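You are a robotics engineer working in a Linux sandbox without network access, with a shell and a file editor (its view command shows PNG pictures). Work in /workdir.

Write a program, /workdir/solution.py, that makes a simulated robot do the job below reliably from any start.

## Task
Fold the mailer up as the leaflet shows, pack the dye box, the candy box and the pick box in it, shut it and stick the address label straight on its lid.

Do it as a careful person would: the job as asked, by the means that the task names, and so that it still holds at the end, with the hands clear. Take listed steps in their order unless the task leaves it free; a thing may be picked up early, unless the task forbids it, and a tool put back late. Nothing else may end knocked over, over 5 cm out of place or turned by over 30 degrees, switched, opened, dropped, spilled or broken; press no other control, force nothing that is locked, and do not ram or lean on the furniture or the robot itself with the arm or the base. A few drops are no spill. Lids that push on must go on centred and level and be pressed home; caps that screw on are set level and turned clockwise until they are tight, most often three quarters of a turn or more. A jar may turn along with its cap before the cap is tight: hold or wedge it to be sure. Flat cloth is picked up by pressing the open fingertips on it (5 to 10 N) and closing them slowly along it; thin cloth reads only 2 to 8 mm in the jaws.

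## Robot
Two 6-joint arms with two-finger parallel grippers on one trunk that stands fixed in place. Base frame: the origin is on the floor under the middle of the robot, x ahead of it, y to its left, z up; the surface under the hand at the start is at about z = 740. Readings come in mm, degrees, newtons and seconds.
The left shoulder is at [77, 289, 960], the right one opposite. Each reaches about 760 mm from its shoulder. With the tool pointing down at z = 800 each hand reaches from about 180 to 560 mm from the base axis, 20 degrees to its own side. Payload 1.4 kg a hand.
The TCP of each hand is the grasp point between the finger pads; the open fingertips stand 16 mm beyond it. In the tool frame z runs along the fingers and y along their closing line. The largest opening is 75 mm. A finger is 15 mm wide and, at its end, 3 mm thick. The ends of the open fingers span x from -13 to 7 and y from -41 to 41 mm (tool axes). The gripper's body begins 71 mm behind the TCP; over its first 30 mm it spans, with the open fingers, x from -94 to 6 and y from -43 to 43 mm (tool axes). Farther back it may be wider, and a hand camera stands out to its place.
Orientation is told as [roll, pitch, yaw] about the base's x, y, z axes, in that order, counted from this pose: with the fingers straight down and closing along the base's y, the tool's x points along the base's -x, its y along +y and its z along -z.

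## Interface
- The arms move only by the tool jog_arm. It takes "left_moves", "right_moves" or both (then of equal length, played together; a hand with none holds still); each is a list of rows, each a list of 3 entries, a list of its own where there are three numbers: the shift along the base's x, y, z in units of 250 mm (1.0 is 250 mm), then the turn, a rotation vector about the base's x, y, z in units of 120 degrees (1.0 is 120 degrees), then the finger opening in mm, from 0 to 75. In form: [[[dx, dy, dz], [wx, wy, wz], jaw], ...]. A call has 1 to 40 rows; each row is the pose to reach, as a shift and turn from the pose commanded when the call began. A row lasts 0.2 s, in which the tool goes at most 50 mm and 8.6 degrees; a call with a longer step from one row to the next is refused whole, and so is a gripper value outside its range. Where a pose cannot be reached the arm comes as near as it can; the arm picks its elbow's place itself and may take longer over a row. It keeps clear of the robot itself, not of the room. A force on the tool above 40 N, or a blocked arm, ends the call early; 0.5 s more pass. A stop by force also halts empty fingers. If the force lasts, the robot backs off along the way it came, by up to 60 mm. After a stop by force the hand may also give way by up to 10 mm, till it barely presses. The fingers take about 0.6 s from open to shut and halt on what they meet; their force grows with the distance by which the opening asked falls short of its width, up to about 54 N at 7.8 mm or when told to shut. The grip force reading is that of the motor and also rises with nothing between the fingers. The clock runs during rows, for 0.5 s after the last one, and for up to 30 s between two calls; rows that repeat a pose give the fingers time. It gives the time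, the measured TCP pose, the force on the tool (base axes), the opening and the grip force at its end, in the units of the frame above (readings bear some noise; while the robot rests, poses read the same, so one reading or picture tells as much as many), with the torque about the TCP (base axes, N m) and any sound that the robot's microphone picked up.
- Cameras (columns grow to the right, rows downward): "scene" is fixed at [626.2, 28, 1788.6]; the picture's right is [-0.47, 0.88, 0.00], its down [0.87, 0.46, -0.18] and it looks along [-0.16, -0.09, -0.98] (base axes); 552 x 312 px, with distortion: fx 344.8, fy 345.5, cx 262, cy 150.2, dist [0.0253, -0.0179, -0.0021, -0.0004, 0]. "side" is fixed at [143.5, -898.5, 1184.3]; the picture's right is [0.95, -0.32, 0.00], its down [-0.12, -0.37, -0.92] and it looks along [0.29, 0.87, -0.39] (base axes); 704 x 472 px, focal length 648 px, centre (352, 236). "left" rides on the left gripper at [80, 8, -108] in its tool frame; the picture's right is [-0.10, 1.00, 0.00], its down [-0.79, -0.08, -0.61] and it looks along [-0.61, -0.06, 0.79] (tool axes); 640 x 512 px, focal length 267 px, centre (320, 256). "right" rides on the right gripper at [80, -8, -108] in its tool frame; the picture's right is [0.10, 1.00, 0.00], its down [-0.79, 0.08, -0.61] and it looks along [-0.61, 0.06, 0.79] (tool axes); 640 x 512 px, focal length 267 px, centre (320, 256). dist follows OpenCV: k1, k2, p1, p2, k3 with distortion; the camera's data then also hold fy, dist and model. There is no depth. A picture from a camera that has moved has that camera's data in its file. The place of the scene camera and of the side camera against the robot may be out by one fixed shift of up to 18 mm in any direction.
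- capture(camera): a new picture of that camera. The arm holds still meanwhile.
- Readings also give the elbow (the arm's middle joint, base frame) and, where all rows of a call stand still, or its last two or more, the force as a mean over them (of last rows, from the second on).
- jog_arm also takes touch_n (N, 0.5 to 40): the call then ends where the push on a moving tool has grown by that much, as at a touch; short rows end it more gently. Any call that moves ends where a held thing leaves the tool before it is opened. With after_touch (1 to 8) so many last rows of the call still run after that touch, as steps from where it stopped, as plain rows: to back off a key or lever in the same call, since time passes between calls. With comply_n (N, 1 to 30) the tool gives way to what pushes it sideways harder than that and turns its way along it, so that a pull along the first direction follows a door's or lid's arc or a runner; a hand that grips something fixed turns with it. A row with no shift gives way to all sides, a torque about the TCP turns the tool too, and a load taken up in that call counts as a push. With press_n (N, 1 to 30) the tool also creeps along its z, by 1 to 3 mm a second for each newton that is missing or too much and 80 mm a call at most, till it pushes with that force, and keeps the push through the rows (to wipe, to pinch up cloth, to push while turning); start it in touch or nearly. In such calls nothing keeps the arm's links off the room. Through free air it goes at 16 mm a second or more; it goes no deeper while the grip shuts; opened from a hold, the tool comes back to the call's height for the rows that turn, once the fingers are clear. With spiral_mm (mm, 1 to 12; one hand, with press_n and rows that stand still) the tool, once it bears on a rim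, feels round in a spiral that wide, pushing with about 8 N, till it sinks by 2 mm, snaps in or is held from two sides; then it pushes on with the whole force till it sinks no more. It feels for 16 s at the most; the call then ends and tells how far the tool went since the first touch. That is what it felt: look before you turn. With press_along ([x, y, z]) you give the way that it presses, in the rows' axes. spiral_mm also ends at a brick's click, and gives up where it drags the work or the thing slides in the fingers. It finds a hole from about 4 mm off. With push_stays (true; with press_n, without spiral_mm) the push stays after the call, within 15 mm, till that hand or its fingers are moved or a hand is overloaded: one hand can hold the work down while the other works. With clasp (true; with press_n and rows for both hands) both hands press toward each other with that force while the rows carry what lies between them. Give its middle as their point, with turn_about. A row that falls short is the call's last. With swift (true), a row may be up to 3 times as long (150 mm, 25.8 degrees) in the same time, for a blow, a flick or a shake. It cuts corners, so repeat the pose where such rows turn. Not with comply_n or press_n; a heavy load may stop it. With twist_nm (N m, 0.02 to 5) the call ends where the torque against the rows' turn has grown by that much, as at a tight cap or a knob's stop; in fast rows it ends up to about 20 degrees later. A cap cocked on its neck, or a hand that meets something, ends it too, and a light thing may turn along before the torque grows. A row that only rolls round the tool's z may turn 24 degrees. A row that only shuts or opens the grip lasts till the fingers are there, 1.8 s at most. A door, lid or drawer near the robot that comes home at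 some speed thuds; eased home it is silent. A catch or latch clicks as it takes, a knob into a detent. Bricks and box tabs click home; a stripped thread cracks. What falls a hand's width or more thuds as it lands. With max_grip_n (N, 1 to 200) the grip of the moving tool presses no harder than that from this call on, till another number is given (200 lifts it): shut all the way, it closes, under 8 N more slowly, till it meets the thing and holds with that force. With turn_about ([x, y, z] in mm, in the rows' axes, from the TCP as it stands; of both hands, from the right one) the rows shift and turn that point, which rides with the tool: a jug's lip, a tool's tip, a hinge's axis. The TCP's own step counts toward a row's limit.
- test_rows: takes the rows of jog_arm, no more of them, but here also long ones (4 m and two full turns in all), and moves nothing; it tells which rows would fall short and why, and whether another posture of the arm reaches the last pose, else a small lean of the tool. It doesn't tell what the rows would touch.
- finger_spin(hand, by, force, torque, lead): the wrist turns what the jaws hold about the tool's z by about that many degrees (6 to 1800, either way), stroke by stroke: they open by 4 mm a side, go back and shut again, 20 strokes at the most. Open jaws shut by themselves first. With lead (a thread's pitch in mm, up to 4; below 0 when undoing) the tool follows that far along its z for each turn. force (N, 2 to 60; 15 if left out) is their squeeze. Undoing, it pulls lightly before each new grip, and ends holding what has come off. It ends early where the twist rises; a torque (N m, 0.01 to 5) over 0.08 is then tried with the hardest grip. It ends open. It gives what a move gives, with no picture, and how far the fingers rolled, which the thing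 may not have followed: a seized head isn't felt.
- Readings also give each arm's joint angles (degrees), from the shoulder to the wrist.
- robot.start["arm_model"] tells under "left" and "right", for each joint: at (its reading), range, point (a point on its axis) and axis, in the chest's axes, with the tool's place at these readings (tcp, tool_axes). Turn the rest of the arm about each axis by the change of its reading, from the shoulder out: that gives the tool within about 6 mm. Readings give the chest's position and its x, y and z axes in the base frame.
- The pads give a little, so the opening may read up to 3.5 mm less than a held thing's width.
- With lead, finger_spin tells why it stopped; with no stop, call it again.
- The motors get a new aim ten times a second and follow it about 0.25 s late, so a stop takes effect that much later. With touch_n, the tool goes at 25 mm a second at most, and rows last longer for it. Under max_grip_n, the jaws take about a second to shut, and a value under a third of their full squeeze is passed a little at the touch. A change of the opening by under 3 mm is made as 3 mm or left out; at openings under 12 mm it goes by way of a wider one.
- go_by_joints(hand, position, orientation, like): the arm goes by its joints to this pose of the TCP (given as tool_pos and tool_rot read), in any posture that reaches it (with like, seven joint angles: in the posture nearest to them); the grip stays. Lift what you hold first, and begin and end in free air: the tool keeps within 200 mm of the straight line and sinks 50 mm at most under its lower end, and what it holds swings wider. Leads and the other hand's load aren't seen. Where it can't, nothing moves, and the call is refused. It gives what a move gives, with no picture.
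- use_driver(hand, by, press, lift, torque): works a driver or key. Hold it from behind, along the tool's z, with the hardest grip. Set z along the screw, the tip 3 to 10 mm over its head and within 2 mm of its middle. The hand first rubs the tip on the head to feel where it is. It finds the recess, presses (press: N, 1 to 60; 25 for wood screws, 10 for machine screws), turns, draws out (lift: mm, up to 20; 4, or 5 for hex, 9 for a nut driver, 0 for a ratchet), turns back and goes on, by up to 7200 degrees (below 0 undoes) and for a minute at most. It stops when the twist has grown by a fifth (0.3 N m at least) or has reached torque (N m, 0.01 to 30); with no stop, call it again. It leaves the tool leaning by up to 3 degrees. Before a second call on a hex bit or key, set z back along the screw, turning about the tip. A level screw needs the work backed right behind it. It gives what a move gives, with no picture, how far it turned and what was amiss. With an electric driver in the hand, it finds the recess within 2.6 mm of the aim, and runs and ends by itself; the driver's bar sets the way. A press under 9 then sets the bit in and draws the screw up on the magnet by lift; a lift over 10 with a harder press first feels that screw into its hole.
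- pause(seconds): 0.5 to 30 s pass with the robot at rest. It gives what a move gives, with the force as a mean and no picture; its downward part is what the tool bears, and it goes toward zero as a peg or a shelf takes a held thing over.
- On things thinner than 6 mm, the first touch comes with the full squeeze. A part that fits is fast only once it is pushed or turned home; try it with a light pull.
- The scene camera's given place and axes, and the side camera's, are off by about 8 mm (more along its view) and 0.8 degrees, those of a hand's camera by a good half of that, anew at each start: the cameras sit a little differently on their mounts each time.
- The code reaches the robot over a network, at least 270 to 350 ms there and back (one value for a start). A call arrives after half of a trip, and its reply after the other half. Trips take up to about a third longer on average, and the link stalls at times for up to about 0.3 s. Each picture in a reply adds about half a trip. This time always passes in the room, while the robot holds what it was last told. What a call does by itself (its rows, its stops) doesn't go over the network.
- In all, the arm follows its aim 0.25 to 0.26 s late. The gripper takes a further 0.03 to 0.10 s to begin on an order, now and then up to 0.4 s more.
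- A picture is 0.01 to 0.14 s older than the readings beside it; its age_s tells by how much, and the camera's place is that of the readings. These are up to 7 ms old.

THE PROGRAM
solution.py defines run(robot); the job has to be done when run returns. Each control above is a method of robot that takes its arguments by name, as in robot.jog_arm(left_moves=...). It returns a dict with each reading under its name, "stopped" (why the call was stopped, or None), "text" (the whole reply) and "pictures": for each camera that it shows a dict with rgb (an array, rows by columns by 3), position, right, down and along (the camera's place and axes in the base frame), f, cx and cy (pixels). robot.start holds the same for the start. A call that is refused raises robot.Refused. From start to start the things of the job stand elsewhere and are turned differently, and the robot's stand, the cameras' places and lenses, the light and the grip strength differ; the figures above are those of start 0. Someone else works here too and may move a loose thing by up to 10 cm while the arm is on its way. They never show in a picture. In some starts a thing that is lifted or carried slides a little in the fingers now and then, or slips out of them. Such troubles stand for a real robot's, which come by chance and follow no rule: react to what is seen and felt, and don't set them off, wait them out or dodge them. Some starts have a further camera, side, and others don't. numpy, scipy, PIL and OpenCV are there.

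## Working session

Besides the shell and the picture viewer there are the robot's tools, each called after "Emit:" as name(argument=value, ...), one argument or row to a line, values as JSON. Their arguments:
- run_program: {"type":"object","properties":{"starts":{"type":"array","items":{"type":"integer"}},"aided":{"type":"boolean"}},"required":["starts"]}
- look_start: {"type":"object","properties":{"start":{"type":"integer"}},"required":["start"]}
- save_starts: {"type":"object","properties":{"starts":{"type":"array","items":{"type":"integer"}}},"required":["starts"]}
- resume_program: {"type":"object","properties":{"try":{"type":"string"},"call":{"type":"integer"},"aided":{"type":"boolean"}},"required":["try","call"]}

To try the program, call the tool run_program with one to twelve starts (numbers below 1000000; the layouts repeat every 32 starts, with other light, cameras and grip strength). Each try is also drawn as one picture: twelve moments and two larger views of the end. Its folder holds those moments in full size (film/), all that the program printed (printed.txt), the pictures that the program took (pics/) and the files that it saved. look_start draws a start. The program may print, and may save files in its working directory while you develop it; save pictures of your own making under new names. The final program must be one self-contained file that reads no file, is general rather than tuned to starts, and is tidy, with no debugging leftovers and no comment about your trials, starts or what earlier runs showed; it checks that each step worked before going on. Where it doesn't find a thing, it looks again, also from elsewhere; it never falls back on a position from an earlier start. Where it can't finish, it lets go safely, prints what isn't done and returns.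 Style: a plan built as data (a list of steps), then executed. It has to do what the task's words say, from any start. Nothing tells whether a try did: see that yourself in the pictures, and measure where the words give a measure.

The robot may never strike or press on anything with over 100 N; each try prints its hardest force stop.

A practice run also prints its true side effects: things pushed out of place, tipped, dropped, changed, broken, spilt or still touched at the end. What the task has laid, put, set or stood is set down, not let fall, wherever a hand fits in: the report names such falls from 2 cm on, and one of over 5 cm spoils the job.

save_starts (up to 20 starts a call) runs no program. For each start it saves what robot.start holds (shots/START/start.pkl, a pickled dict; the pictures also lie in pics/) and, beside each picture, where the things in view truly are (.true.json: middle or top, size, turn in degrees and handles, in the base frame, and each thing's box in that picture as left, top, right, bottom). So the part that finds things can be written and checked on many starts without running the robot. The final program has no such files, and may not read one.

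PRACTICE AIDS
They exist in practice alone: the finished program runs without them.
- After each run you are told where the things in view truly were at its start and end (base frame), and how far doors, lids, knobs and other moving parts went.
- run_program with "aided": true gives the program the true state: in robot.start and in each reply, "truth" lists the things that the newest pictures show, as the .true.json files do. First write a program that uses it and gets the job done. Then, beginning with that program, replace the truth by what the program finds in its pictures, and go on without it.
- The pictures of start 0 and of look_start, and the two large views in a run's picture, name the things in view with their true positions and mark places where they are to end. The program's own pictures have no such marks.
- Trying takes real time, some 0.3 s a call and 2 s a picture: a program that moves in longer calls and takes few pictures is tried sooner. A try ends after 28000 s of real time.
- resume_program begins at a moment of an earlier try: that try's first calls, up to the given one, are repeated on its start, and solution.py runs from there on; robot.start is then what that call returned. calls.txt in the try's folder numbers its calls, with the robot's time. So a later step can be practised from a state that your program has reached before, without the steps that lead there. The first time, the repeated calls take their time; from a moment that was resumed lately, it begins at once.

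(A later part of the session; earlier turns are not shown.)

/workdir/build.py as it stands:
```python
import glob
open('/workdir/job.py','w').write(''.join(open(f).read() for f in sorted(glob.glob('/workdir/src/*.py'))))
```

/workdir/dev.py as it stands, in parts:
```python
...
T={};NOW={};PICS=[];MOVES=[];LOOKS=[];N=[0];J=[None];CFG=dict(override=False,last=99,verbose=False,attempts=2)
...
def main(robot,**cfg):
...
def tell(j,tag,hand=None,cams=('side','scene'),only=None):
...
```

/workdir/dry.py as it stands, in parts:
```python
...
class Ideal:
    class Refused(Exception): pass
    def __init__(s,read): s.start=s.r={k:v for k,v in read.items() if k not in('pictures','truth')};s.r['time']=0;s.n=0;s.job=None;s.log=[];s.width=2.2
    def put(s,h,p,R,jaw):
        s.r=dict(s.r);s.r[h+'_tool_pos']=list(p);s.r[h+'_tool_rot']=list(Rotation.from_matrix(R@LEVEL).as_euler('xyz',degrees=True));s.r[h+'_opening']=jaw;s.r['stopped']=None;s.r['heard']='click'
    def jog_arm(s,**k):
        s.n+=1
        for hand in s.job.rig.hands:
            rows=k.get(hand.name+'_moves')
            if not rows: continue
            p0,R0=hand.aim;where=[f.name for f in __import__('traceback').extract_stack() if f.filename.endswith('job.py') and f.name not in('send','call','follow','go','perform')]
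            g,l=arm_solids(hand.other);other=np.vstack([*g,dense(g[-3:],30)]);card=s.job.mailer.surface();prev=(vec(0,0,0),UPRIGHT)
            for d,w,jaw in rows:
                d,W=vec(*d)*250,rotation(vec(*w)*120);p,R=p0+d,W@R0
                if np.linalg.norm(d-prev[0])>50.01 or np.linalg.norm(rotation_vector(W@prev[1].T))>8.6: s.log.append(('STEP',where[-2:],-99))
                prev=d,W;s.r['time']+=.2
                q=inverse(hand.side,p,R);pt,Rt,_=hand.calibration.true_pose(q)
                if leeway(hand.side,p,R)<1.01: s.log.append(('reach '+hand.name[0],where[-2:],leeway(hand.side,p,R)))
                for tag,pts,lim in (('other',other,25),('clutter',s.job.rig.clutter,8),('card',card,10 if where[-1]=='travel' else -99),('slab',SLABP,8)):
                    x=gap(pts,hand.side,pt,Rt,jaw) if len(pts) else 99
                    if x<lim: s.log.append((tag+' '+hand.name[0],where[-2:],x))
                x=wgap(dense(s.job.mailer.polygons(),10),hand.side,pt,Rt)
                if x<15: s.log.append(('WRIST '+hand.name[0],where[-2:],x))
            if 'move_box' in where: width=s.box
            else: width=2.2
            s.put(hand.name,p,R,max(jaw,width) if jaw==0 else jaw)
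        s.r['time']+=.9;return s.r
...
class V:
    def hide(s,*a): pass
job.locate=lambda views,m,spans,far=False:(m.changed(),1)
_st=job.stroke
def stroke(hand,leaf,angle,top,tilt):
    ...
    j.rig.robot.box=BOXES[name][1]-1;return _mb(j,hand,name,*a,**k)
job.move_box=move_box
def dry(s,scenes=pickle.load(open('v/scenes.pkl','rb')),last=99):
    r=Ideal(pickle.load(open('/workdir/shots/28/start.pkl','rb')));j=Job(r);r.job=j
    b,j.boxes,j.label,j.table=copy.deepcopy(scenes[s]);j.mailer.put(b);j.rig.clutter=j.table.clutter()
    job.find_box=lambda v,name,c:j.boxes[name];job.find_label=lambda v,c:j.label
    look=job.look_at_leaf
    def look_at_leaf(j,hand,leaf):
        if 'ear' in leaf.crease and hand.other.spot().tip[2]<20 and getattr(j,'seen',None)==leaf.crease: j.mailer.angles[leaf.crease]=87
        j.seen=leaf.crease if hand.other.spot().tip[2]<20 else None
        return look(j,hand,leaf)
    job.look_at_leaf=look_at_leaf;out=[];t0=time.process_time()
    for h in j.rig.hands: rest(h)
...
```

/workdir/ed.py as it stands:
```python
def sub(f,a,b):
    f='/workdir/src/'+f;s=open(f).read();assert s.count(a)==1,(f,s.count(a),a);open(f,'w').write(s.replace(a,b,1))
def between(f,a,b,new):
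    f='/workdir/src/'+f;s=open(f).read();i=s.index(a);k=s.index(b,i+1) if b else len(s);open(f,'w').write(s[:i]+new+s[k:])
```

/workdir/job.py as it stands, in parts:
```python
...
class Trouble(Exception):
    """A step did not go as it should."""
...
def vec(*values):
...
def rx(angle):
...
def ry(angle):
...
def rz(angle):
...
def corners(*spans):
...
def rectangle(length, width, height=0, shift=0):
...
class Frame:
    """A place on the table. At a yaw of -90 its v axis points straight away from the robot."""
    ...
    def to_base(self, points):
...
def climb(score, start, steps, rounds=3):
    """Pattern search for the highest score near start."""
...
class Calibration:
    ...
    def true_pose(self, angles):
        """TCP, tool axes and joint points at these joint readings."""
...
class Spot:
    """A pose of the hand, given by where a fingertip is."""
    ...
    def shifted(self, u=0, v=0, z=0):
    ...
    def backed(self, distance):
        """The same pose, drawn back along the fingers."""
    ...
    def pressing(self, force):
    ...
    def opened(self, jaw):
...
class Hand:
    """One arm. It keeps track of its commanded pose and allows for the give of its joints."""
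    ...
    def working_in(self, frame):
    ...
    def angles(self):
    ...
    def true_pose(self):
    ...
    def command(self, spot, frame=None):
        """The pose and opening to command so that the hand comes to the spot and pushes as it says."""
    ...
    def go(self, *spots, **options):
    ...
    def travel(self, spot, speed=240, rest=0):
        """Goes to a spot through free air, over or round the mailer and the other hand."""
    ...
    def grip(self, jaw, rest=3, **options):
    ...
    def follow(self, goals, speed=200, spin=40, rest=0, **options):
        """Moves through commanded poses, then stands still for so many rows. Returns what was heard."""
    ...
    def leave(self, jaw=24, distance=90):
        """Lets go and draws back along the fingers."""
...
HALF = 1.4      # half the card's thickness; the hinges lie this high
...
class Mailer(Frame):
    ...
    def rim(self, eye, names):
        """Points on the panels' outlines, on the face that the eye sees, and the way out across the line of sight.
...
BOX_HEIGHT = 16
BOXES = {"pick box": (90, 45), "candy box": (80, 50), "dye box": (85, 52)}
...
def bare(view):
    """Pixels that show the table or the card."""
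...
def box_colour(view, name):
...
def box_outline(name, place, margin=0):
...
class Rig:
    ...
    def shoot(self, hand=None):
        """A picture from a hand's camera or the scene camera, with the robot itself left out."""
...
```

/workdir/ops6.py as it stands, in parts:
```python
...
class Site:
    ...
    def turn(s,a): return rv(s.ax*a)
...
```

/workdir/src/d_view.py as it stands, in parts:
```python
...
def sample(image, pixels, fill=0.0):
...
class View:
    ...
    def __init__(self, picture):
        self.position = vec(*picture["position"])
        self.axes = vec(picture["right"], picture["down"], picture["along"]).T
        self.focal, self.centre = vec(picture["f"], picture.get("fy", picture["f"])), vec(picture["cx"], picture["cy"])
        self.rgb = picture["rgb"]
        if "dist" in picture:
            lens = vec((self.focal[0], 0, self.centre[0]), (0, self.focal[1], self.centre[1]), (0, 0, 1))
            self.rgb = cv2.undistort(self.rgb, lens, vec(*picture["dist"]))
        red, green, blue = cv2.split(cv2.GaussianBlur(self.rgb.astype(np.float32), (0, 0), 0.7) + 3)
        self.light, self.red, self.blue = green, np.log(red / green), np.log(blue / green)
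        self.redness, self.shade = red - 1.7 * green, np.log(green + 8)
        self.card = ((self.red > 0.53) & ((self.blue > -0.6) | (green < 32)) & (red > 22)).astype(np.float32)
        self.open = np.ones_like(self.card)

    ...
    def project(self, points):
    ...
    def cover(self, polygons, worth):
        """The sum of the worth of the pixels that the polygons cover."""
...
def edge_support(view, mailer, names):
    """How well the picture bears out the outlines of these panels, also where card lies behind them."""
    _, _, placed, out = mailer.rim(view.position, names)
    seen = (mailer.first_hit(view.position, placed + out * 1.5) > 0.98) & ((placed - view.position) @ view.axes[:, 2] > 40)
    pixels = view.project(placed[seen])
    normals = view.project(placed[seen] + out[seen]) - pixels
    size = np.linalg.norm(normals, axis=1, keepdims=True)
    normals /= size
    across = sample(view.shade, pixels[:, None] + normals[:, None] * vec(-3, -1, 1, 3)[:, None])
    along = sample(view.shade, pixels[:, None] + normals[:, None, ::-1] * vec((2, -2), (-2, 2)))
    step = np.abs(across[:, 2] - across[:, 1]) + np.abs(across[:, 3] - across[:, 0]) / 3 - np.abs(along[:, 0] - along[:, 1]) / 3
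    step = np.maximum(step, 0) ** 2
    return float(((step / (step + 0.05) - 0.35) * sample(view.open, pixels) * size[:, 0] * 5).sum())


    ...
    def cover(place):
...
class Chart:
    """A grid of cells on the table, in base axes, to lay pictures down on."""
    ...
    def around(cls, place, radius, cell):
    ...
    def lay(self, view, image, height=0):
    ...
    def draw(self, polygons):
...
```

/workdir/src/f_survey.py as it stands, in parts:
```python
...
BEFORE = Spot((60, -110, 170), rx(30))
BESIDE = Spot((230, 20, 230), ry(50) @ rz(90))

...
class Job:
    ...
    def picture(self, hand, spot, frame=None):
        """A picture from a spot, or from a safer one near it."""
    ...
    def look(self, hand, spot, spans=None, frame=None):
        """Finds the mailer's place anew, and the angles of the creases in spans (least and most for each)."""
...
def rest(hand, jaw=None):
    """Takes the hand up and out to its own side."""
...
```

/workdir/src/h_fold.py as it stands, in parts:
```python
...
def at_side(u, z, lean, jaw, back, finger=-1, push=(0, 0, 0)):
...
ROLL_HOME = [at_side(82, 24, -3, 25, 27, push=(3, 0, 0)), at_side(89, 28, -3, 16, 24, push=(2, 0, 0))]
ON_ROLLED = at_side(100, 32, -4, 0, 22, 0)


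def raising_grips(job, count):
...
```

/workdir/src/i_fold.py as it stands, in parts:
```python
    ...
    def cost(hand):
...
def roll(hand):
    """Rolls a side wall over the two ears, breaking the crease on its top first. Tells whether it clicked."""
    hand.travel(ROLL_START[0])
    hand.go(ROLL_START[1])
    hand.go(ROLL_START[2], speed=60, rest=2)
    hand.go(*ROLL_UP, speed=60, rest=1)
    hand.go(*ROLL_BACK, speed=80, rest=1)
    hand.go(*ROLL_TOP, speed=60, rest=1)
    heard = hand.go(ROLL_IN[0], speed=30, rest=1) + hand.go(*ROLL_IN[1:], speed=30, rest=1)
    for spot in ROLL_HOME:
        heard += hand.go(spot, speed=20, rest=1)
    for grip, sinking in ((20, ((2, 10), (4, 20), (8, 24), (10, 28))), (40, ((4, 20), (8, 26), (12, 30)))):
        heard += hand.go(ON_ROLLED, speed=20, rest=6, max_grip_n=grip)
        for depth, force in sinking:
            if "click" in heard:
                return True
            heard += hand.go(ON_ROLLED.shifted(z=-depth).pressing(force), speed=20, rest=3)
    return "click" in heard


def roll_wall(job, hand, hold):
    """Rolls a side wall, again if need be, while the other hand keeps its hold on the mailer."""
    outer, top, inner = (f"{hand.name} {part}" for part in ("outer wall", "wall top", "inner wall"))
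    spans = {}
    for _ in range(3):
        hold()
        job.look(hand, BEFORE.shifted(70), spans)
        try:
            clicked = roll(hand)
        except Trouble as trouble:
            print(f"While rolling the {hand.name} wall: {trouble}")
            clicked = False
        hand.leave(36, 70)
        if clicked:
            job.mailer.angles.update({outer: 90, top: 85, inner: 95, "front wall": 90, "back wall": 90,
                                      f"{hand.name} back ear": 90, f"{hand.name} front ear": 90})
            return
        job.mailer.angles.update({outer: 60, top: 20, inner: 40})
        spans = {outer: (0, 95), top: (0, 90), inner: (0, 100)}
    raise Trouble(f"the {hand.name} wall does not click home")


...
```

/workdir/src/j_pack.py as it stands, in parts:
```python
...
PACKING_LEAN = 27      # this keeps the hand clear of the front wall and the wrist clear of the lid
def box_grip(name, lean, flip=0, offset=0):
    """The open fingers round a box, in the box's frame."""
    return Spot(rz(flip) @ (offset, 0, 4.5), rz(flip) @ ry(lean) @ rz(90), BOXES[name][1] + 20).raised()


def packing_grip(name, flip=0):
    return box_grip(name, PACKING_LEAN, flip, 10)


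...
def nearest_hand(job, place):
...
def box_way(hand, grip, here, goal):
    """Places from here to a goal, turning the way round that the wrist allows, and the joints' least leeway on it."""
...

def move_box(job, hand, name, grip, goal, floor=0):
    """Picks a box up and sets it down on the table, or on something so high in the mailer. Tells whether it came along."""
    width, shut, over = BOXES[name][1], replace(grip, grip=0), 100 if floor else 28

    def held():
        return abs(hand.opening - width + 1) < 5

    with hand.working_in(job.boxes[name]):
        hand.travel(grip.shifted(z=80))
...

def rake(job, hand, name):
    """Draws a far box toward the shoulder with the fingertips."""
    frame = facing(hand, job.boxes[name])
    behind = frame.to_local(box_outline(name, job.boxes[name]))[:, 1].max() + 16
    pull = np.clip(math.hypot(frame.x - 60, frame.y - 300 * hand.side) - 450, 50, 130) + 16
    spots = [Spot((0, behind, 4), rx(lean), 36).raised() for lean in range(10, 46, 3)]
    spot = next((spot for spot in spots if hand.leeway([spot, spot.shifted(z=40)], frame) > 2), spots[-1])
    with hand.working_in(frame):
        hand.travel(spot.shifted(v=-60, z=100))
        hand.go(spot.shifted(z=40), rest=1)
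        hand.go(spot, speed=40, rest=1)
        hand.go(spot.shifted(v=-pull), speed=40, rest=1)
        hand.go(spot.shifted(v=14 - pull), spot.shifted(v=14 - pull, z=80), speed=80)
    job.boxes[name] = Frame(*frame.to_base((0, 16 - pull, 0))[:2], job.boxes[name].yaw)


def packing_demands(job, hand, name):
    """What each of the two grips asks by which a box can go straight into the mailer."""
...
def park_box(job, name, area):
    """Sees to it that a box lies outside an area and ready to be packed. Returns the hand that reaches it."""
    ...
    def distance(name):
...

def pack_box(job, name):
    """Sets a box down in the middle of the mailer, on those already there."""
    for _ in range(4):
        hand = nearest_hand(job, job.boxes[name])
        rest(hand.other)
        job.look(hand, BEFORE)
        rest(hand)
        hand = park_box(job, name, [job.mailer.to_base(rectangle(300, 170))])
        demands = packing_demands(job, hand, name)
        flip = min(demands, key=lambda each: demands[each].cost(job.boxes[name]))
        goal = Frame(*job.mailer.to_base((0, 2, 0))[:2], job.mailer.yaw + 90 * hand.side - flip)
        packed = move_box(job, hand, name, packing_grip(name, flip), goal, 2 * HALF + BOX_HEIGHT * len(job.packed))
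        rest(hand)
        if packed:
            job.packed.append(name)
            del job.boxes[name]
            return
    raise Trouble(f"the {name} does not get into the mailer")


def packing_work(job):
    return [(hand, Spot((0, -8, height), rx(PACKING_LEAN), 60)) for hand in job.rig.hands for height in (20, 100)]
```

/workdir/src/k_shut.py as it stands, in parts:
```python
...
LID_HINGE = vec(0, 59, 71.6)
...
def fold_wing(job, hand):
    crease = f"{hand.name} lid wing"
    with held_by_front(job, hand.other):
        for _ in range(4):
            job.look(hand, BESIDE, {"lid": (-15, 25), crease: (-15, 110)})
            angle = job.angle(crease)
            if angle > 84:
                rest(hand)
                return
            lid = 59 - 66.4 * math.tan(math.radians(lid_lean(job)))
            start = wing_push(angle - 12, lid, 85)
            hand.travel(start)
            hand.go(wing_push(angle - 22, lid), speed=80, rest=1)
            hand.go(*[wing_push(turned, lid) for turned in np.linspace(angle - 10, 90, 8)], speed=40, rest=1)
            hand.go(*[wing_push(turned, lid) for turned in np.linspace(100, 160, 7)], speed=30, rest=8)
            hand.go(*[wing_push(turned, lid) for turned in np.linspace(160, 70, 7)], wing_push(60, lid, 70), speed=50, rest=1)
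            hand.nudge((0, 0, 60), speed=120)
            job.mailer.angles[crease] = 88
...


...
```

View /workdir/v/a.png

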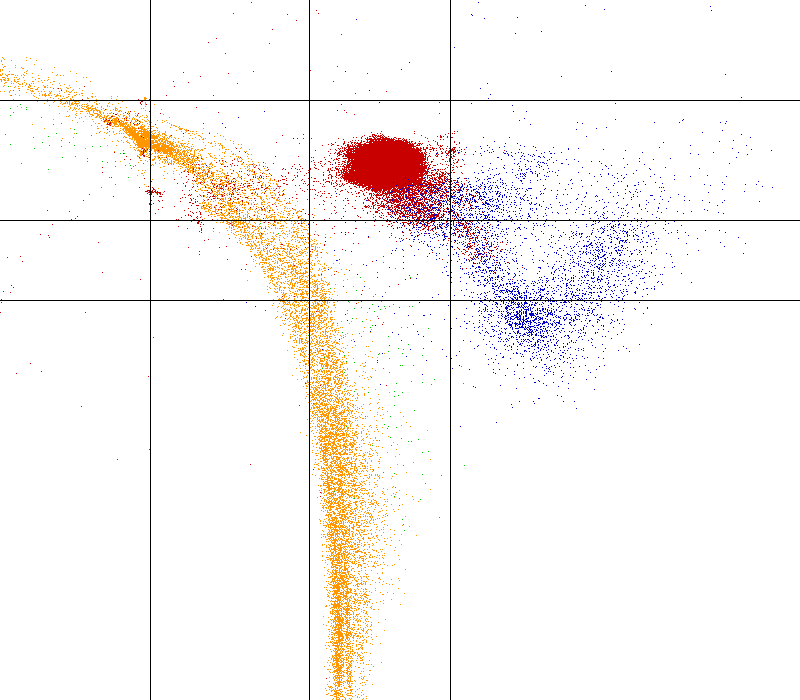

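```bash
cd /workdir; python3 - <<'E'
from ed import *
sub('d_view.py',"((self.blue > -0.6) | (green < 32))","((self.blue > np.minimum(-0.6, 0.25 - 1.3 * self.red)) | (green < 32))")
sub('d_view.py',"""    _, _, placed, out = mailer.rim(view.position, names)
    seen =""","""    panels, _, placed, out = mailer.rim(view.position, names)
    poses, rays = mailer.poses(), (placed - view.position) / np.linalg.norm(placed - view.position, axis=1, keepdims=True)
    facing = np.abs((vec(*[poses[name][0][:, 2] for name in panels]) * rays).sum(axis=1))
    seen =""")
sub('d_view.py',"""    return float(((step / (step + 0.05) - 0.35) * sample(view.open, pixels) * size[:, 0] * 5).sum())""",
"""    weights = sample(view.open, pixels) * size[:, 0] * np.minimum(5, 2.5 + 25 * facing[seen])    # edge on, the outline lies double
    return float((step / (step + 0.05) - 0.35) @ weights)""")

between('i_fold.py','    for grip, sinking in','def roll_wall','''    heard += hand.go(ON_ROLLED, speed=20, rest=6, max_grip_n=20)
    for depth, force in ((2, 10), (4, 20), (8, 24), (10, 28)):
        if "click" not in heard:
            heard += hand.go(ON_ROLLED.shifted(z=-depth).pressing(force), speed=20, rest=3)
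    hand.go(hand.spot().shifted(z=-3), speed=60)
    return heard.count("click")


def press_home(hand):
    """Presses on the top of a rolled wall. Tells how many of its tabs clicked."""
    hand.travel(ON_WALL_TOP.shifted(z=30))
    miss, heard = hand.miss(ON_WALL_TOP.shifted(z=9)), ""
    for force in (12, 20, 27):
        if heard.count("click") < 2:
            heard += hand.go(ON_WALL_TOP.shifted(*miss).pressing(force), speed=20, rest=3)
    hand.go(ON_WALL_TOP.shifted(z=40), speed=80)
    return heard.count("click")


''')
sub('i_fold.py','breaking the crease on its top first. Tells whether it clicked.','breaking the crease on its top first. Tells how many of its tabs clicked.')
sub('i_fold.py','''        try:
            clicked = roll(hand)
        except Trouble as trouble:
            print(f"While rolling the {hand.name} wall: {trouble}")
            clicked = False
        hand.leave(36, 70)
        if clicked:
            job.mailer.angles.update({outer: 90, top: 85, inner: 95, "front wall": 90, "back wall": 90,
                                      f"{hand.name} back ear": 90, f"{hand.name} front ear": 90})
            return
''','''        try:
            clicks = roll(hand)
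        except Trouble as trouble:
            print(f"While rolling the {hand.name} wall: {trouble}")
            clicks = 0
        hand.leave(36, 70)
        job.mailer.angles.update({outer: 90, top: 80.5, inner: 99, "front wall": 90, "back wall": 90,
                                  f"{hand.name} back ear": 90, f"{hand.name} front ear": 90})
        if clicks > 1 or clicks + press_home(hand):
            return
''')
sub('h_fold.py','ON_ROLLED = at_side(100, 32, -4, 0, 22, 0)\n','ON_ROLLED = at_side(100, 32, -4, 0, 22, 0)\nON_WALL_TOP = Spot((100, -8, 72), rx(20) @ rz(90))\n')

sub('j_pack.py','return Spot(rz(flip) @ (offset, 0, 4.5)','return Spot(rz(flip) @ (offset, 0, 3.5)')
sub('j_pack.py','box_grip(name, PACKING_LEAN, flip, 10)','box_grip(name, PACKING_LEAN, flip, 4)')
between('j_pack.py','def move_box(','def rake(','''def holds_box(hand, name):
    return abs(hand.opening - BOXES[name][1] + 1) < 5


def take_box(job, hand, name, grip):
    """Grips a box, unless it has gone from its place meanwhile. Returns the hold, in the box's frame, or None."""
    place = job.boxes[name]
    with hand.working_in(place):
        hand.travel(grip.shifted(z=80), rest=1)
        view = job.rig.shoot(hand)
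        if view.cover([box_outline(name, place) + (0, 0, BOX_HEIGHT)], (0.3 - bare(view)) * view.open) < 0:
            return None
        miss = hand.miss(grip.shifted(z=22), 120)
        hand.go(grip.shifted(*miss), speed=40, rest=1)
        hand.go(replace(grip, grip=0).shifted(*miss), rest=6, max_grip_n=24)
        if holds_box(hand, name):
            return replace(grip, tip=hand.spot().tip, grip=0)
        hand.grip(grip.jaw, max_grip_n=200)
        hand.go(grip.shifted(z=80), speed=100)


def set_box_down(job, hand, name, hold, floor=0):
    """Lowers a box to its place in the hand's frame and lets go. Tells whether the fingers still had it there."""
    if holds_box(hand, name):
        miss = hand.miss(hold.shifted(z=floor + 10))
        hand.go(hold.shifted(*miss).shifted(z=floor).pressing(2), speed=20, rest=1)
    came = holds_box(hand, name)
    job.boxes[name] = Frame(*hand.true_pose()[0][:2], hand.frame.yaw)
    hand.grip(BOXES[name][1] + 12, max_grip_n=200)
    hand.go(hold.opened(hand.jaw).shifted(z=100), speed=100)
    return came


def slip(job, hand, name, hold):
    """How far a box has slid along the fingers' pads, and by how much it has swung between them."""
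    view, spot = job.rig.shoot(hand), hand.spot()
    worth = (box_colour(view, name).astype(np.float32) - bare(view)) * view.open
    length, width = BOXES[name]
    block = corners((-length / 2, length / 2), (-width / 2, width / 2), (0, BOX_HEIGHT)) - hold.tip - (0, 0, 5)

    def score(values):
        points = (block + (values[0], 0, 0)) @ ry(values[1]).T + (0, 0, 5)
        points = hand.frame.to_base((points @ hold.turn @ spot.turn.T + spot.tip) @ hand.mirror)
        return view.cover([points[cv2.convexHull(view.project(points).astype(np.float32), returnPoints=False).ravel()]], worth)

    return climb(score, max(corners(range(-32, 33, 8), range(-75, 76, 15)), key=score), (4, 8))[0]


def move_box(job, hand, name, grip, goal):
    """Picks a box up and sets it down elsewhere on the table. Tells whether it came along."""
    way, hold = box_way(hand, grip, job.boxes[name], goal)[0], take_box(job, hand, name, grip)
    if not hold:
        return False
    hand.follow([hand.command(hold.shifted(z=28), place) for place in way], speed=120)
    with hand.working_in(goal):
        return set_box_down(job, hand, name, hold)


''')
between('j_pack.py','def pack_box(','def packing_work','''def put_in_mailer(job, hand, name):
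    """Sets a box down in the middle of the mailer, on those already there. If it slips in the fingers, it goes back."""
    demands, here = packing_demands(job, hand, name), job.boxes[name]
    flip = min(demands, key=lambda each: demands[each].cost(here))
    hold = take_box(job, hand, name, packing_grip(name, flip))
    if not hold:
        return
    with hand.working_in(here):
        hand.go(hold.shifted(z=100), speed=80)
    with hand.working_in(Frame(*job.mailer.to_base((0, -2, 0))[:2], job.mailer.yaw + 90 * hand.side - flip)):
        hand.travel(hold.shifted(z=100), 150, rest=1)
        slid, swung = slip(job, hand, name, hold) if holds_box(hand, name) else (0, 0)
        print("   slip", slid, swung)
        if abs(slid) < 9 and abs(swung) < 16:
            set_box_down(job, hand, name, hold, 2 * HALF + BOX_HEIGHT * len(job.packed))
            return
    with hand.working_in(here):
        hand.travel(hold.shifted(z=100), 150)
        hand.go(hold.shifted(u=np.clip(swung, -30, 30), z=50), speed=80)
        set_box_down(job, hand, name, hold)


def look_into_mailer(job, hand, name):
    """How many square mm of a box's colour show within the mailer, and how many stick out over its front wall."""
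    view, chart = job.picture(hand, INTO), Chart.around(job.mailer, 180, 2.0)
    colour = ndimage.binary_opening(chart.lay(view, box_colour(view, name) * view.open, LID_HINGE[2]) > 0.5, np.ones((2, 2)))
    return [4 * int((colour & (chart.draw([job.mailer.to_base(area)]) > 0)).sum())
            for area in (rectangle(190, 116), rectangle(150, 36, shift=-81))]


def push_box_in(hand):
    """Pushes a box that has come to lie on the front wall back, so that it slides into the mailer."""
    spots = [Spot((0, v, z), rx(PACKING_LEAN), 16) for v, z in ((-120, 120), (-120, 77), (-46, 77), (-38, 62), (-46, 120))]
    hand.travel(spots[0])
    hand.go(*spots[1:], speed=40)


def pack_box(job, name):
    hand, near = nearest_hand(job, job.boxes[name]), job.mailer.distance(job.boxes[name]) < 200
    for _ in range(6):
        rest(hand.other)
        job.look(hand, BEFORE)
        inside, over = look_into_mailer(job, hand, name) if near else (0, 0)
        print("   into", inside, over)
        if over > 150:
            push_box_in(hand)
        elif inside > 400:
            job.packed.append(name)
            del job.boxes[name]
            return
        else:
            rest(hand)
            hand, near = park_box(job, name, [job.mailer.to_base(rectangle(300, 170))]), True
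            put_in_mailer(job, hand, name)
    raise Trouble(f"the {name} does not get into the mailer")


''')
sub('f_survey.py','BESIDE = Spot((230, 20, 230), ry(50) @ rz(90))','BESIDE = Spot((175, 10, 255), ry(52) @ rz(90))\nINTO = Spot((10, -58, 150), ry(10) @ rz(90))')
sub('k_shut.py','''            if angle > 84:
                rest(hand)''','''            if angle > 72:
                job.mailer.angles[crease] = 88
                rest(hand)''')
E
sed -n '/^class Chart/,/^def find_blank/p' src/d_view.py; python3 build.py; python3 reg.py 114_start28 114_start7 114_start18 114_start25 120_start18 | grep -v "outer wall"
```

```text
class Chart:
    """A grid of cells on the table, in base axes, to lay pictures down on."""

    def __init__(self, x=(60, 1000), y=(-750, 650), cell=4.0):
        self.corner, self.cell = vec(x[0], y[0]), cell
        self.x, self.y = np.meshgrid(np.arange(*x, cell), np.arange(*y, cell))

    @classmethod
    def around(cls, place, radius, cell):
        return cls((place.x - radius, place.x + radius), (place.y - radius, place.y + radius), cell)

    def lay(self, view, image, height=0):
        return sample(image, view.project(np.dstack([self.x, self.y, np.full_like(self.x, TABLE + height)])))

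    def index(self, points):
        return (np.asarray(points)[..., :2] - self.corner) / self.cell

    def draw(self, polygons):
        mask = np.zeros(self.x.shape, np.uint8)
        for polygon in polygons:
            cv2.fillPoly(mask, [(self.index(polygon) * 8).astype(np.int32)], 1, shift=3)
        return mask

    def merge(self, views, evidence, height=0):
        """The mean of some evidence over the pictures, with steep views counting most."""
        total, weights = 0, 1e-3
        for view in views:
            slant = np.hypot(self.x - view.position[0], self.y - view.position[1]) / (view.position[2] - TABLE - height)
            weight = self.lay(view, view.open * np.where(view.rgb[..., 0] > 250, 0.1, 1).astype(np.float32), height)
            weight /= (1 + slant ** 2) ** 2
            total, weights = total + weight * self.lay(view, evidence(view).astype(np.float32), height), weights + weight
        return (total / weights).astype(np.float32)

    def match(self, layers, yaws):
        """The best place for a pattern, and the mean of each layer's evidence there.

        A layer is (evidence, weight, polygons, polygons to leave out).
        """
        radius = self.cell * (2 + max(np.hypot(*polygon.T[:2]).max() for layer in layers for polygon in layer[2]) // self.cell)
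        stencil, pad = Chart((-radius, radius + 1), (-radius, radius + 1), self.cell), int(radius / self.cell)
        found = []
        for yaw in yaws:
            turn, means = rz(yaw).T, []
            for evidence, _, polygons, holes in layers:
                shape = stencil.draw([each @ turn for each in polygons]) > stencil.draw([each @ turn for each in holes])
                means.append(cv2.matchTemplate(np.pad(evidence, pad), (shape / shape.sum()).astype(np.float32), cv2.TM_CCORR))
            _, score, _, cell = cv2.minMaxLoc(sum(layer[1] * mean for layer, mean in zip(layers, means)))
            found.append((score, Frame(*(self.corner + vec(*cell) * self.cell), yaw), vec(*[mean[cell[::-1]] for mean in means])))
        return max(found, key=lambda each: each[0])[1:]


def find_blank(views):
187 looks; rms 9.6, >5: 24 of 197 share [0.05, 0.52, 0.78, 0.89]
114_start28 49 0.87 (0.87) d0.1 left back ear 96/89
114_start28 61 0.62 (0.62) d0.0 back wall 0/0 right back ear 95/88
114_start28 62 0.37 (0.42) d0.2 back wall 49/39 left back ear 98/nan
114_start28 68 0.49 (0.49) d0.2 
114_start7 68 0.59 (0.59) d0.1 back wall 20/20 left back ear 97/87
114_start7 76 0.44 (0.44) d0.0 
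114_start18 71 0.41 (0.41) d0.5 
120_start18 16 0.78 (0.23) d96.9 lid 1/-0 left lid wing 91/nan
```

```bash
cd /workdir; python3 - <<'E'
from ed import *
sub('d_view.py',"""    panels, _, placed, out = mailer.rim(view.position, names)
    poses, rays = mailer.poses(), (placed - view.position) / np.linalg.norm(placed - view.position, axis=1, keepdims=True)
    facing = np.abs((vec(*[poses[name][0][:, 2] for name in panels]) * rays).sum(axis=1))
    seen =""","""    panels, _, placed, out = mailer.rim(view.position, names)
    weights = np.where(np.char.endswith(panels, "wing"), 2.0, 5.0)      # edge on, a wing borrows the lid's outline
    seen =""")
sub('d_view.py',"""    weights = sample(view.open, pixels) * size[:, 0] * np.minimum(5, 2.5 + 25 * facing[seen])    # edge on, the outline lies double
    return float((step / (step + 0.05) - 0.35) @ weights)""",
"""    return float((step / (step + 0.05) - 0.35) @ (sample(view.open, pixels) * size[:, 0] * weights[seen]))""")
s=open('dry.py').read()
s=s.replace("if 'move_box' in where: width=s.box","if set(where)&{'move_box','put_in_mailer'}: width=s.box")
s=s.replace("job.move_box=move_box","""job.move_box=move_box
_pm=job.put_in_mailer
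def put_in_mailer(j,hand,name):
    j.rig.robot.box=BOXES[name][1]-1;return _pm(j,hand,name)
job.put_in_mailer=put_in_mailer
job.slip=lambda *a:(0,0)
job.bare=lambda v:0
job.print=lambda *a:None
def lim(j,hand,name):
    j.picture(hand,INTO);return 1000*(j.mailer.distance(j.boxes[name])<60),0
job.look_into_mailer=lim""")
s=s.replace("    def hide(s,*a): pass","    open=1\n    def hide(s,*a): pass\n    def cover(s,*a): return 1")
s=s.replace("s.r['heard']='click'","s.r['heard']='' if s.quiet else 'click, click'").replace("s.width=2.2","s.width=2.2;s.quiet=False")
s=s.replace("            g,l=arm_solids","            s.quiet='roll' in where\n            g,l=arm_solids")
open('dry.py','w').write(s)
E
python3 build.py; python3 reg.py 114_start28 114_start7 114_start18 114_start25 120_start18 | grep -v "outer wall";  (timeout 550 python3 dry.py 15 28 > v/d1.txt 2>&1 &  timeout 550 python3 dry.py 18 2 > v/d2.txt 2>&1; wait); cat v/d1.txt v/d2.txt
```

```text
187 looks; rms 10.2, >5: 23 of 197 share [0.05, 0.52, 0.78, 0.89]
114_start28 61 0.62 (0.62) d0.0 back wall 0/0 right back ear 95/88
114_start28 62 0.42 (0.42) d0.0 back wall 36/39 left back ear 91/nan
114_start28 68 0.49 (0.49) d0.2 
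114_start7 68 0.59 (0.59) d0.1 back wall 19/20 left back ear 94/87
114_start7 76 0.44 (0.44) d0.0 
114_start18 71 0.41 (0.41) d0.5 
120_start18 16 0.78 (0.23) d96.9 lid 1/-0 left lid wing 91/nan
== 15 calls 613 time 1217 cpu 52
  1 M458,-30,-105 reach l park_box/rake 1
  12 M423,-101,-102 WRIST l fold_left_wall/grip 10; WRIST l fold_left_wall/nudge 7; card l rest/travel 3; WRIST l roll_wall/roll 13; WRIST l leave/grip 14; WRIST r fold_left_wall/carry -6
  13 M423,-101,-102 card r put_in_mailer/travel 1; WRIST r set_box_down/miss 15; WRIST r put_in_mailer/set_box_down 15
  14 M423,-101,-102 card l put_in_mailer/travel 1; WRIST l set_box_down/miss 10; WRIST l put_in_mailer/set_box_down 11; WRIST l set_box_down/grip 14
  15 M423,-101,-102 card l put_in_mailer/travel 1; WRIST l set_box_down/miss 11; WRIST l put_in_mailer/set_box_down 10; WRIST l set_box_down/grip 11
  16 M423,-101,-102 WRIST l held_by_front/take_wall 14; WRIST l take_wall/pinch 14
  17 M423,-101,-102 WRIST r held_by_front/take_wall 14; WRIST r take_wall/pinch 14
  18 M423,-101,-102 WRIST l held_by_front/take_wall 14; WRIST l take_wall/pinch 14; WRIST l release_wall/grip 10
  20 M423,-101,-102 clutter r take_label 2
  21 M423,-101,-102 other r stick_label 11
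== 28 calls 585 time 1170 cpu 50
  12 M397,-75,-99 WRIST l fold_left_wall/grip 9; WRIST l fold_left_wall/nudge 6; card l rest/travel 4; WRIST l roll_wall/roll 12; WRIST l leave/grip 15; WRIST r fold_left_wall/carry 13
  13 M397,-75,-99 card r put_in_mailer/travel 1
  14 M397,-75,-99 card l put_in_mailer/travel 1; WRIST l set_box_down/miss 13; WRIST l put_in_mailer/set_box_down 13
  15 M397,-75,-99 card l put_in_mailer/travel 1; WRIST l set_box_down/miss 13; WRIST l put_in_mailer/set_box_down 13; WRIST l set_box_down/grip 13
  16 M397,-75,-99 WRIST l held_by_front/take_wall 15; WRIST l take_wall/pinch 15
  18 M397,-75,-99 WRIST l held_by_front/take_wall 15; WRIST l take_wall/pinch 15; WRIST l release_wall/grip 12
  20 M397,-75,-99 clutter r take_label -9
  21 M397,-75,-99 other r stick_label 11
== 18 calls 606 time 1184 cpu 49
  12 M396,-38,-90 WRIST l fold_left_wall/grip 11; WRIST l fold_left_wall/nudge 9; card l rest/travel 4; WRIST l roll_wall/roll 10; WRIST l leave/grip 13
  13 M396,-38,-90 card r put_in_mailer/travel 1; WRIST r set_box_down/miss 13; WRIST r put_in_mailer/set_box_down 13
  14 M396,-38,-90 card l put_in_mailer/travel 1
  15 M396,-38,-90 card l put_in_mailer/travel 1
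  17 M396,-38,-90 WRIST r held_by_front/take_wall 14; WRIST r take_wall/pinch 14
  20 M396,-38,-90 clutter r take_label -2
  21 M396,-38,-90 other r stick_label 11
== 2 calls 588 time 1175 cpu 55
  1 M363,-41,-87 clutter l take_box/miss 4; clutter l move_box/take_box 4
  12 M400,-94,-102 WRIST l fold_left_wall/nudge 15; card l rest/travel -3
  13 M400,-94,-102 card r put_in_mailer/travel 1
  14 M400,-94,-102 card l put_in_mailer/travel 1; WRIST l set_box_down/miss 12; WRIST l put_in_mailer/set_box_down 11
  15 M400,-94,-102 card l put_in_mailer/travel 1; WRIST l set_box_down/miss 12; WRIST l put_in_mailer/set_box_down 11; WRIST l set_box_down/grip 11
  16 M400,-94,-102 WRIST l held_by_front/take_wall 14; WRIST l take_wall/pinch 14
  18 M400,-94,-102 WRIST l held_by_front/take_wall 14; WRIST l take_wall/pinch 14; WRIST l release_wall/grip 11
  20 M400,-94,-102 clutter r take_label -4
  21 M400,-94,-102 other r stick_label 11
```

```bash
cd /workdir; python3 - <<'E'
from ed import *
sub('j_pack.py','''    hand.go(hold.opened(hand.jaw).shifted(z=100), speed=100)
''','''    hand.go(hold.opened(hand.jaw).shifted(z=floor / 2 + 40).backed(65), speed=100)
''')
sub('j_pack.py','''        hand.travel(hold.shifted(z=100), 150, rest=1)
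''','''        hand.travel(hold.shifted(z=55).backed(65), 150, rest=1)
''')
sub('j_pack.py','''            set_box_down(job, hand, name, hold, 2 * HALF''','''            hand.go(hold.shifted(z=85), speed=80)
            set_box_down(job, hand, name, hold, 2 * HALF''')
E
python3 build.py; cat > exp.py <<'E'
import dev,job,traceback
from dev import *
WATCH={'shut_lid':('side',),'take_label':('side','hand'),'stick_label':('side','hand'),'fold_flap':('side',),'press_home':('side',)}
_follow=Hand.follow
def follow(hand,*a,**k):
    heard=_follow(hand,*a,**k);st=[f for f in traceback.extract_stack() if f.filename.endswith('job.py')]
    names=[f.name for f in st]
    for f in st:
        if f.name in WATCH and not {'rest','look','held_by_front','picture'}&set(names):
            j=J[0];n0=len(PICS)
            tell(j,' %s:%d %s'%(f.name,f.lineno,hand.name[0]),hand,[hand.name if c=='hand' else c for c in WATCH[f.name]],{'press_home':('top',),'take_label':(),'stick_label':()}.get(f.name,('lid','flap')))
            if 'label' in f.name: print('      L',T['address label']['centre'],T['address label']['yaw'])
    return heard
Hand.follow=follow
def run(robot): dev.main(robot,override=True,attempts=1,verbose=True)
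E
cat > solution.py <<'E'
import sys; sys.path.insert(0,'/workdir')
from exp import run
E
```

```text
(no output)
```

Emit:
resume_program(
  try="114_start18",
  call=406,
  aided=true,
)

```text
start 18: the program ran to its end; ended at 1109 s after 152 calls; force stops 0; side effects: none; picture: runs/121_start18/film.png
truly, at the start (base frame, mm): mailer middle [354.0, -52.0, 741.0], turned -74.0 degrees; dye box middle [370.0, 246.0, 748.0], turned -12.0 degrees; mailer inside top [357.0, -51.0, 743.0], turned -74.0 degrees; candy box middle [491.0, 242.0, 748.0], turned -127.0 degrees; pick box middle [468.0, -352.0, 748.0], turned 160.0 degrees; address label middle [573.0, -320.0, 815.0], turned -86.0 degrees; mailer left outer wall middle [315.0, 81.0, 741.0], turned to -0.0 degrees (shut 90.0, open 0.0); mailer left wall top middle [305.0, 118.0, 741.0], turned to 0.0 degrees (shut 90.0, open 0.0); mailer left inner wall middle [294.0, 154.0, 741.0], turned to 0.0 degrees (shut 90.0, open 0.0); mailer left back ear middle [408.0, 95.0, 741.0], turned to 0.0 degrees (shut 90.0, open 0.0); mailer left front ear middle [230.0, 43.0, 741.0], turned to -0.0 degrees (shut 90.0, open 0.0); mailer back wall middle [444.0, -27.0, 741.0], turned to -0.0 degrees (shut 90.0, open 0.0); mailer front wall middle [263.0, -78.0, 741.0], turned to 0.0 degrees (shut 90.0, open 0.0); mailer left lid wing middle [500.0, 112.0, 741.0], turned to 0.0 degrees (shut 90.0, open 0.0); mailer lid middle [533.0, -1.0, 741.0], turned to -0.0 degrees (shut 90.0, open 0.0); mailer right outer wall middle [392.0, -186.0, 741.0], turned to -0.0 degrees (shut 90.0, open 0.0)
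truly, at the end (base frame, mm): mailer middle [397.0, -38.0, 741.0], turned -89.0 degrees; dye box middle [302.0, 287.0, 748.0], turned -90.0 degrees; mailer inside top [401.0, -38.0, 743.0], turned -89.0 degrees; candy box middle [482.0, 262.0, 748.0], turned 150.0 degrees; pick box middle [455.0, -374.0, 748.0], turned 178.0 degrees; address label middle [573.0, -320.0, 815.0], turned -86.0 degrees; fresh egg middle [318.0, 406.0, 772.0], turned -90.0 degrees; fresh egg middle [390.0, 406.0, 772.0], turned -90.0 degrees; fresh egg middle [318.0, 468.0, 772.0], turned -90.0 degrees; pulp tray middle [354.0, 468.0, 749.0], turned -90.0 degrees; mailer right lid wing middle [462.0, -155.0, 869.0], turned to 0.4 degrees (shut 90.0, open 0.0); mailer right wall top middle [399.0, -138.0, 812.0], turned to 79.7 degrees (shut 90.0, open 0.0); fresh egg middle [318.0, 530.0, 772.0], turned -90.0 degrees; mailer right outer wall middle [399.0, -141.0, 777.0], turned to 89.7 degrees (shut 90.0, open 0.0); mailer right inner wall middle [399.0, -134.0, 778.0], turned to 99.6 degrees (shut 90.0, open 0.0); mailer left wall top middle [395.0, 111.0, 798.0], turned to 34.8 degrees (shut 90.0, open 0.0)
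truly, parts that move: mailer left outer wall turns from 90 (shut) to 0 (open) degrees: -0 at the start, -0 to 90.4 on the way, 49.5 at the end; mailer left wall top turns from 90 (shut) to 0 (open) degrees: 0 at the start, -1 to 61.3 on the way, 34.8 at the end; mailer left inner wall turns from 90 (shut) to 0 (open) degrees: 0 at the start, 0 to 135.1 on the way, 73.9 at the end; mailer left back ear turns from 90 (shut) to 0 (open) degrees: 0 at the start, 0 to 98.3 on the way, 87.4 at the end; mailer left front ear turns from 90 (shut) to 0 (open) degrees: -0 at the start, -0 to 90.1 on the way, 87.6 at the end; mailer back wall turns from 90 (shut) to 0 (open) degrees: -0 at the start, -0 to 88.2 on the way, 88.2 at the end; mailer front wall turns from 90 (shut) to 0 (open) degrees: 0 at the start, 0 to 91.2 on the way, 90.9 at the end; mailer left lid wing turns from 90 (shut) to 0 (open) degrees: 0 at the start, 0 to 1.1 on the way, 0.9 at the end
80 M 389,-39,-97 d-3,-4,-0 LBE=98
   look 1 n 432 share 0.55 
   look 2 n 445 share 0.64 
 press_home:1727 l p3 tip [ 97.7  -8.2 101.4] jaw 0.0 F [-2.  4.  0.] M [398.0, -37.0, 741.0] -90.0 RWT=80
 press_home:1728 l p4 tip [100.7 -11.2  82.1] jaw 0.0 F [0. 0. 1.] M [398.0, -37.0, 741.0] -90.0 RWT=80
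 press_home:1731 l p5 tip [ 99.4 -17.3  60.8] jaw 0.0 F [-0.  0.  2.] M [398.0, -37.0, 741.0] -90.0 RWT=80
 press_home:1731 l p6 tip [ 98.  -16.6  58.3] jaw 0.0 F [-1.  1.  5.] M [398.0, -37.0, 741.0] -90.0 RWT=80
 press_home:1731 l p7 tip [ 94.8 -13.5  54.7] jaw 0.0 F [1. 2. 7.] M [398.0, -37.0, 741.0] -90.0 RWT=80
 press_home:1732 l p8 tip [ 98.   -9.8 108.3] jaw 0.0 F [ 1.  0. -2.] M [398.0, -37.0, 741.0] -90.0 RWT=80
   look 9 n 479 share 0.62 LOW 5/nan LWT -2/nan LIW 37/nan
 press_home:1727 l p10 tip [ 97.1  -8.8 102.6] jaw 0.0 F [-0. -0.  2.] M [400.0, -37.0, 741.0] -90.0 LWT=34 RWT=80
 press_home:1728 l p11 tip [101.2 -11.6  82.2] jaw 0.0 F [-1. -0.  2.] M [400.0, -37.0, 741.0] -90.0 LWT=34 RWT=80
 press_home:1731 l p12 tip [101.3 -12.6  70. ] jaw 0.0 F [-6.  2. 18.] M [400.0, -37.0, 742.0] -90.0 LWT=36 RWT=80
 press_home:1731 l p13 tip [101.6 -13.6  68.4] jaw 0.0 F [-4. -1. 26.] M [400.0, -37.0, 742.0] -90.0 LWT=36 RWT=80
 press_home:1731 l p14 tip [103.4 -15.8  65. ] jaw 0.0 F [-4. -1. 28.] M [400.0, -37.0, 742.0] -90.0 LWT=35 RWT=80
 press_home:1732 l p15 tip [ 97.1  -8.2 107.6] jaw 0.0 F [ 0. -1. -2.] M [400.0, -37.0, 741.0] -90.0 LWT=34 RWT=80
   look 16 n 514 share 0.76 LOW 49/nan LWT 47/nan LIW 65/74
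 press_home:1727 l p17 tip [ 98.2  -7.2 103.9] jaw 0.0 F [-3.  3.  1.] M [399.0, -36.0, 742.0] -89.0 LWT=35 RWT=80
 press_home:1728 l p18 tip [100.2  -9.4  83.2] jaw 0.0 F [ 0. -1.  2.] M [399.0, -36.0, 742.0] -89.0 LWT=35 RWT=80
 press_home:1731 l p19 tip [102.1 -11.9  70. ] jaw 0.0 F [-6.  1. 17.] M [399.0, -36.0, 742.0] -89.0 LWT=37 RWT=80
 press_home:1731 l p20 tip [102.4 -12.7  68. ] jaw 0.0 F [-4. -0. 26.] M [399.0, -36.0, 742.0] -89.0 LWT=36 RWT=80
 press_home:1731 l p21 tip [104.  -14.7  63.9] jaw 0.0 F [-5. -1. 27.] M [399.0, -36.0, 742.0] -89.0 LWT=36 RWT=80
 press_home:1732 l p22 tip [ 97.8  -9.5 107.8] jaw 0.0 F [ 0.  0. -2.] M [399.0, -37.0, 741.0] -89.0 LWT=35 RWT=80
Could not roll the left wall: the left wall does not click home
   n 545 ['fold_left_wall:1789', 'roll_wall:1755']
FAILED 12 n 556 RuntimeError('step') []
end M 396,-41,-90 d-1,-3,-1 LIW=74 LBE=90 LWT=35 LOW=50 RIW=100 RWT=80 ROW=90 RBE=90 RFE=90 LFE=88 BW=88 FW=91 real 508
```

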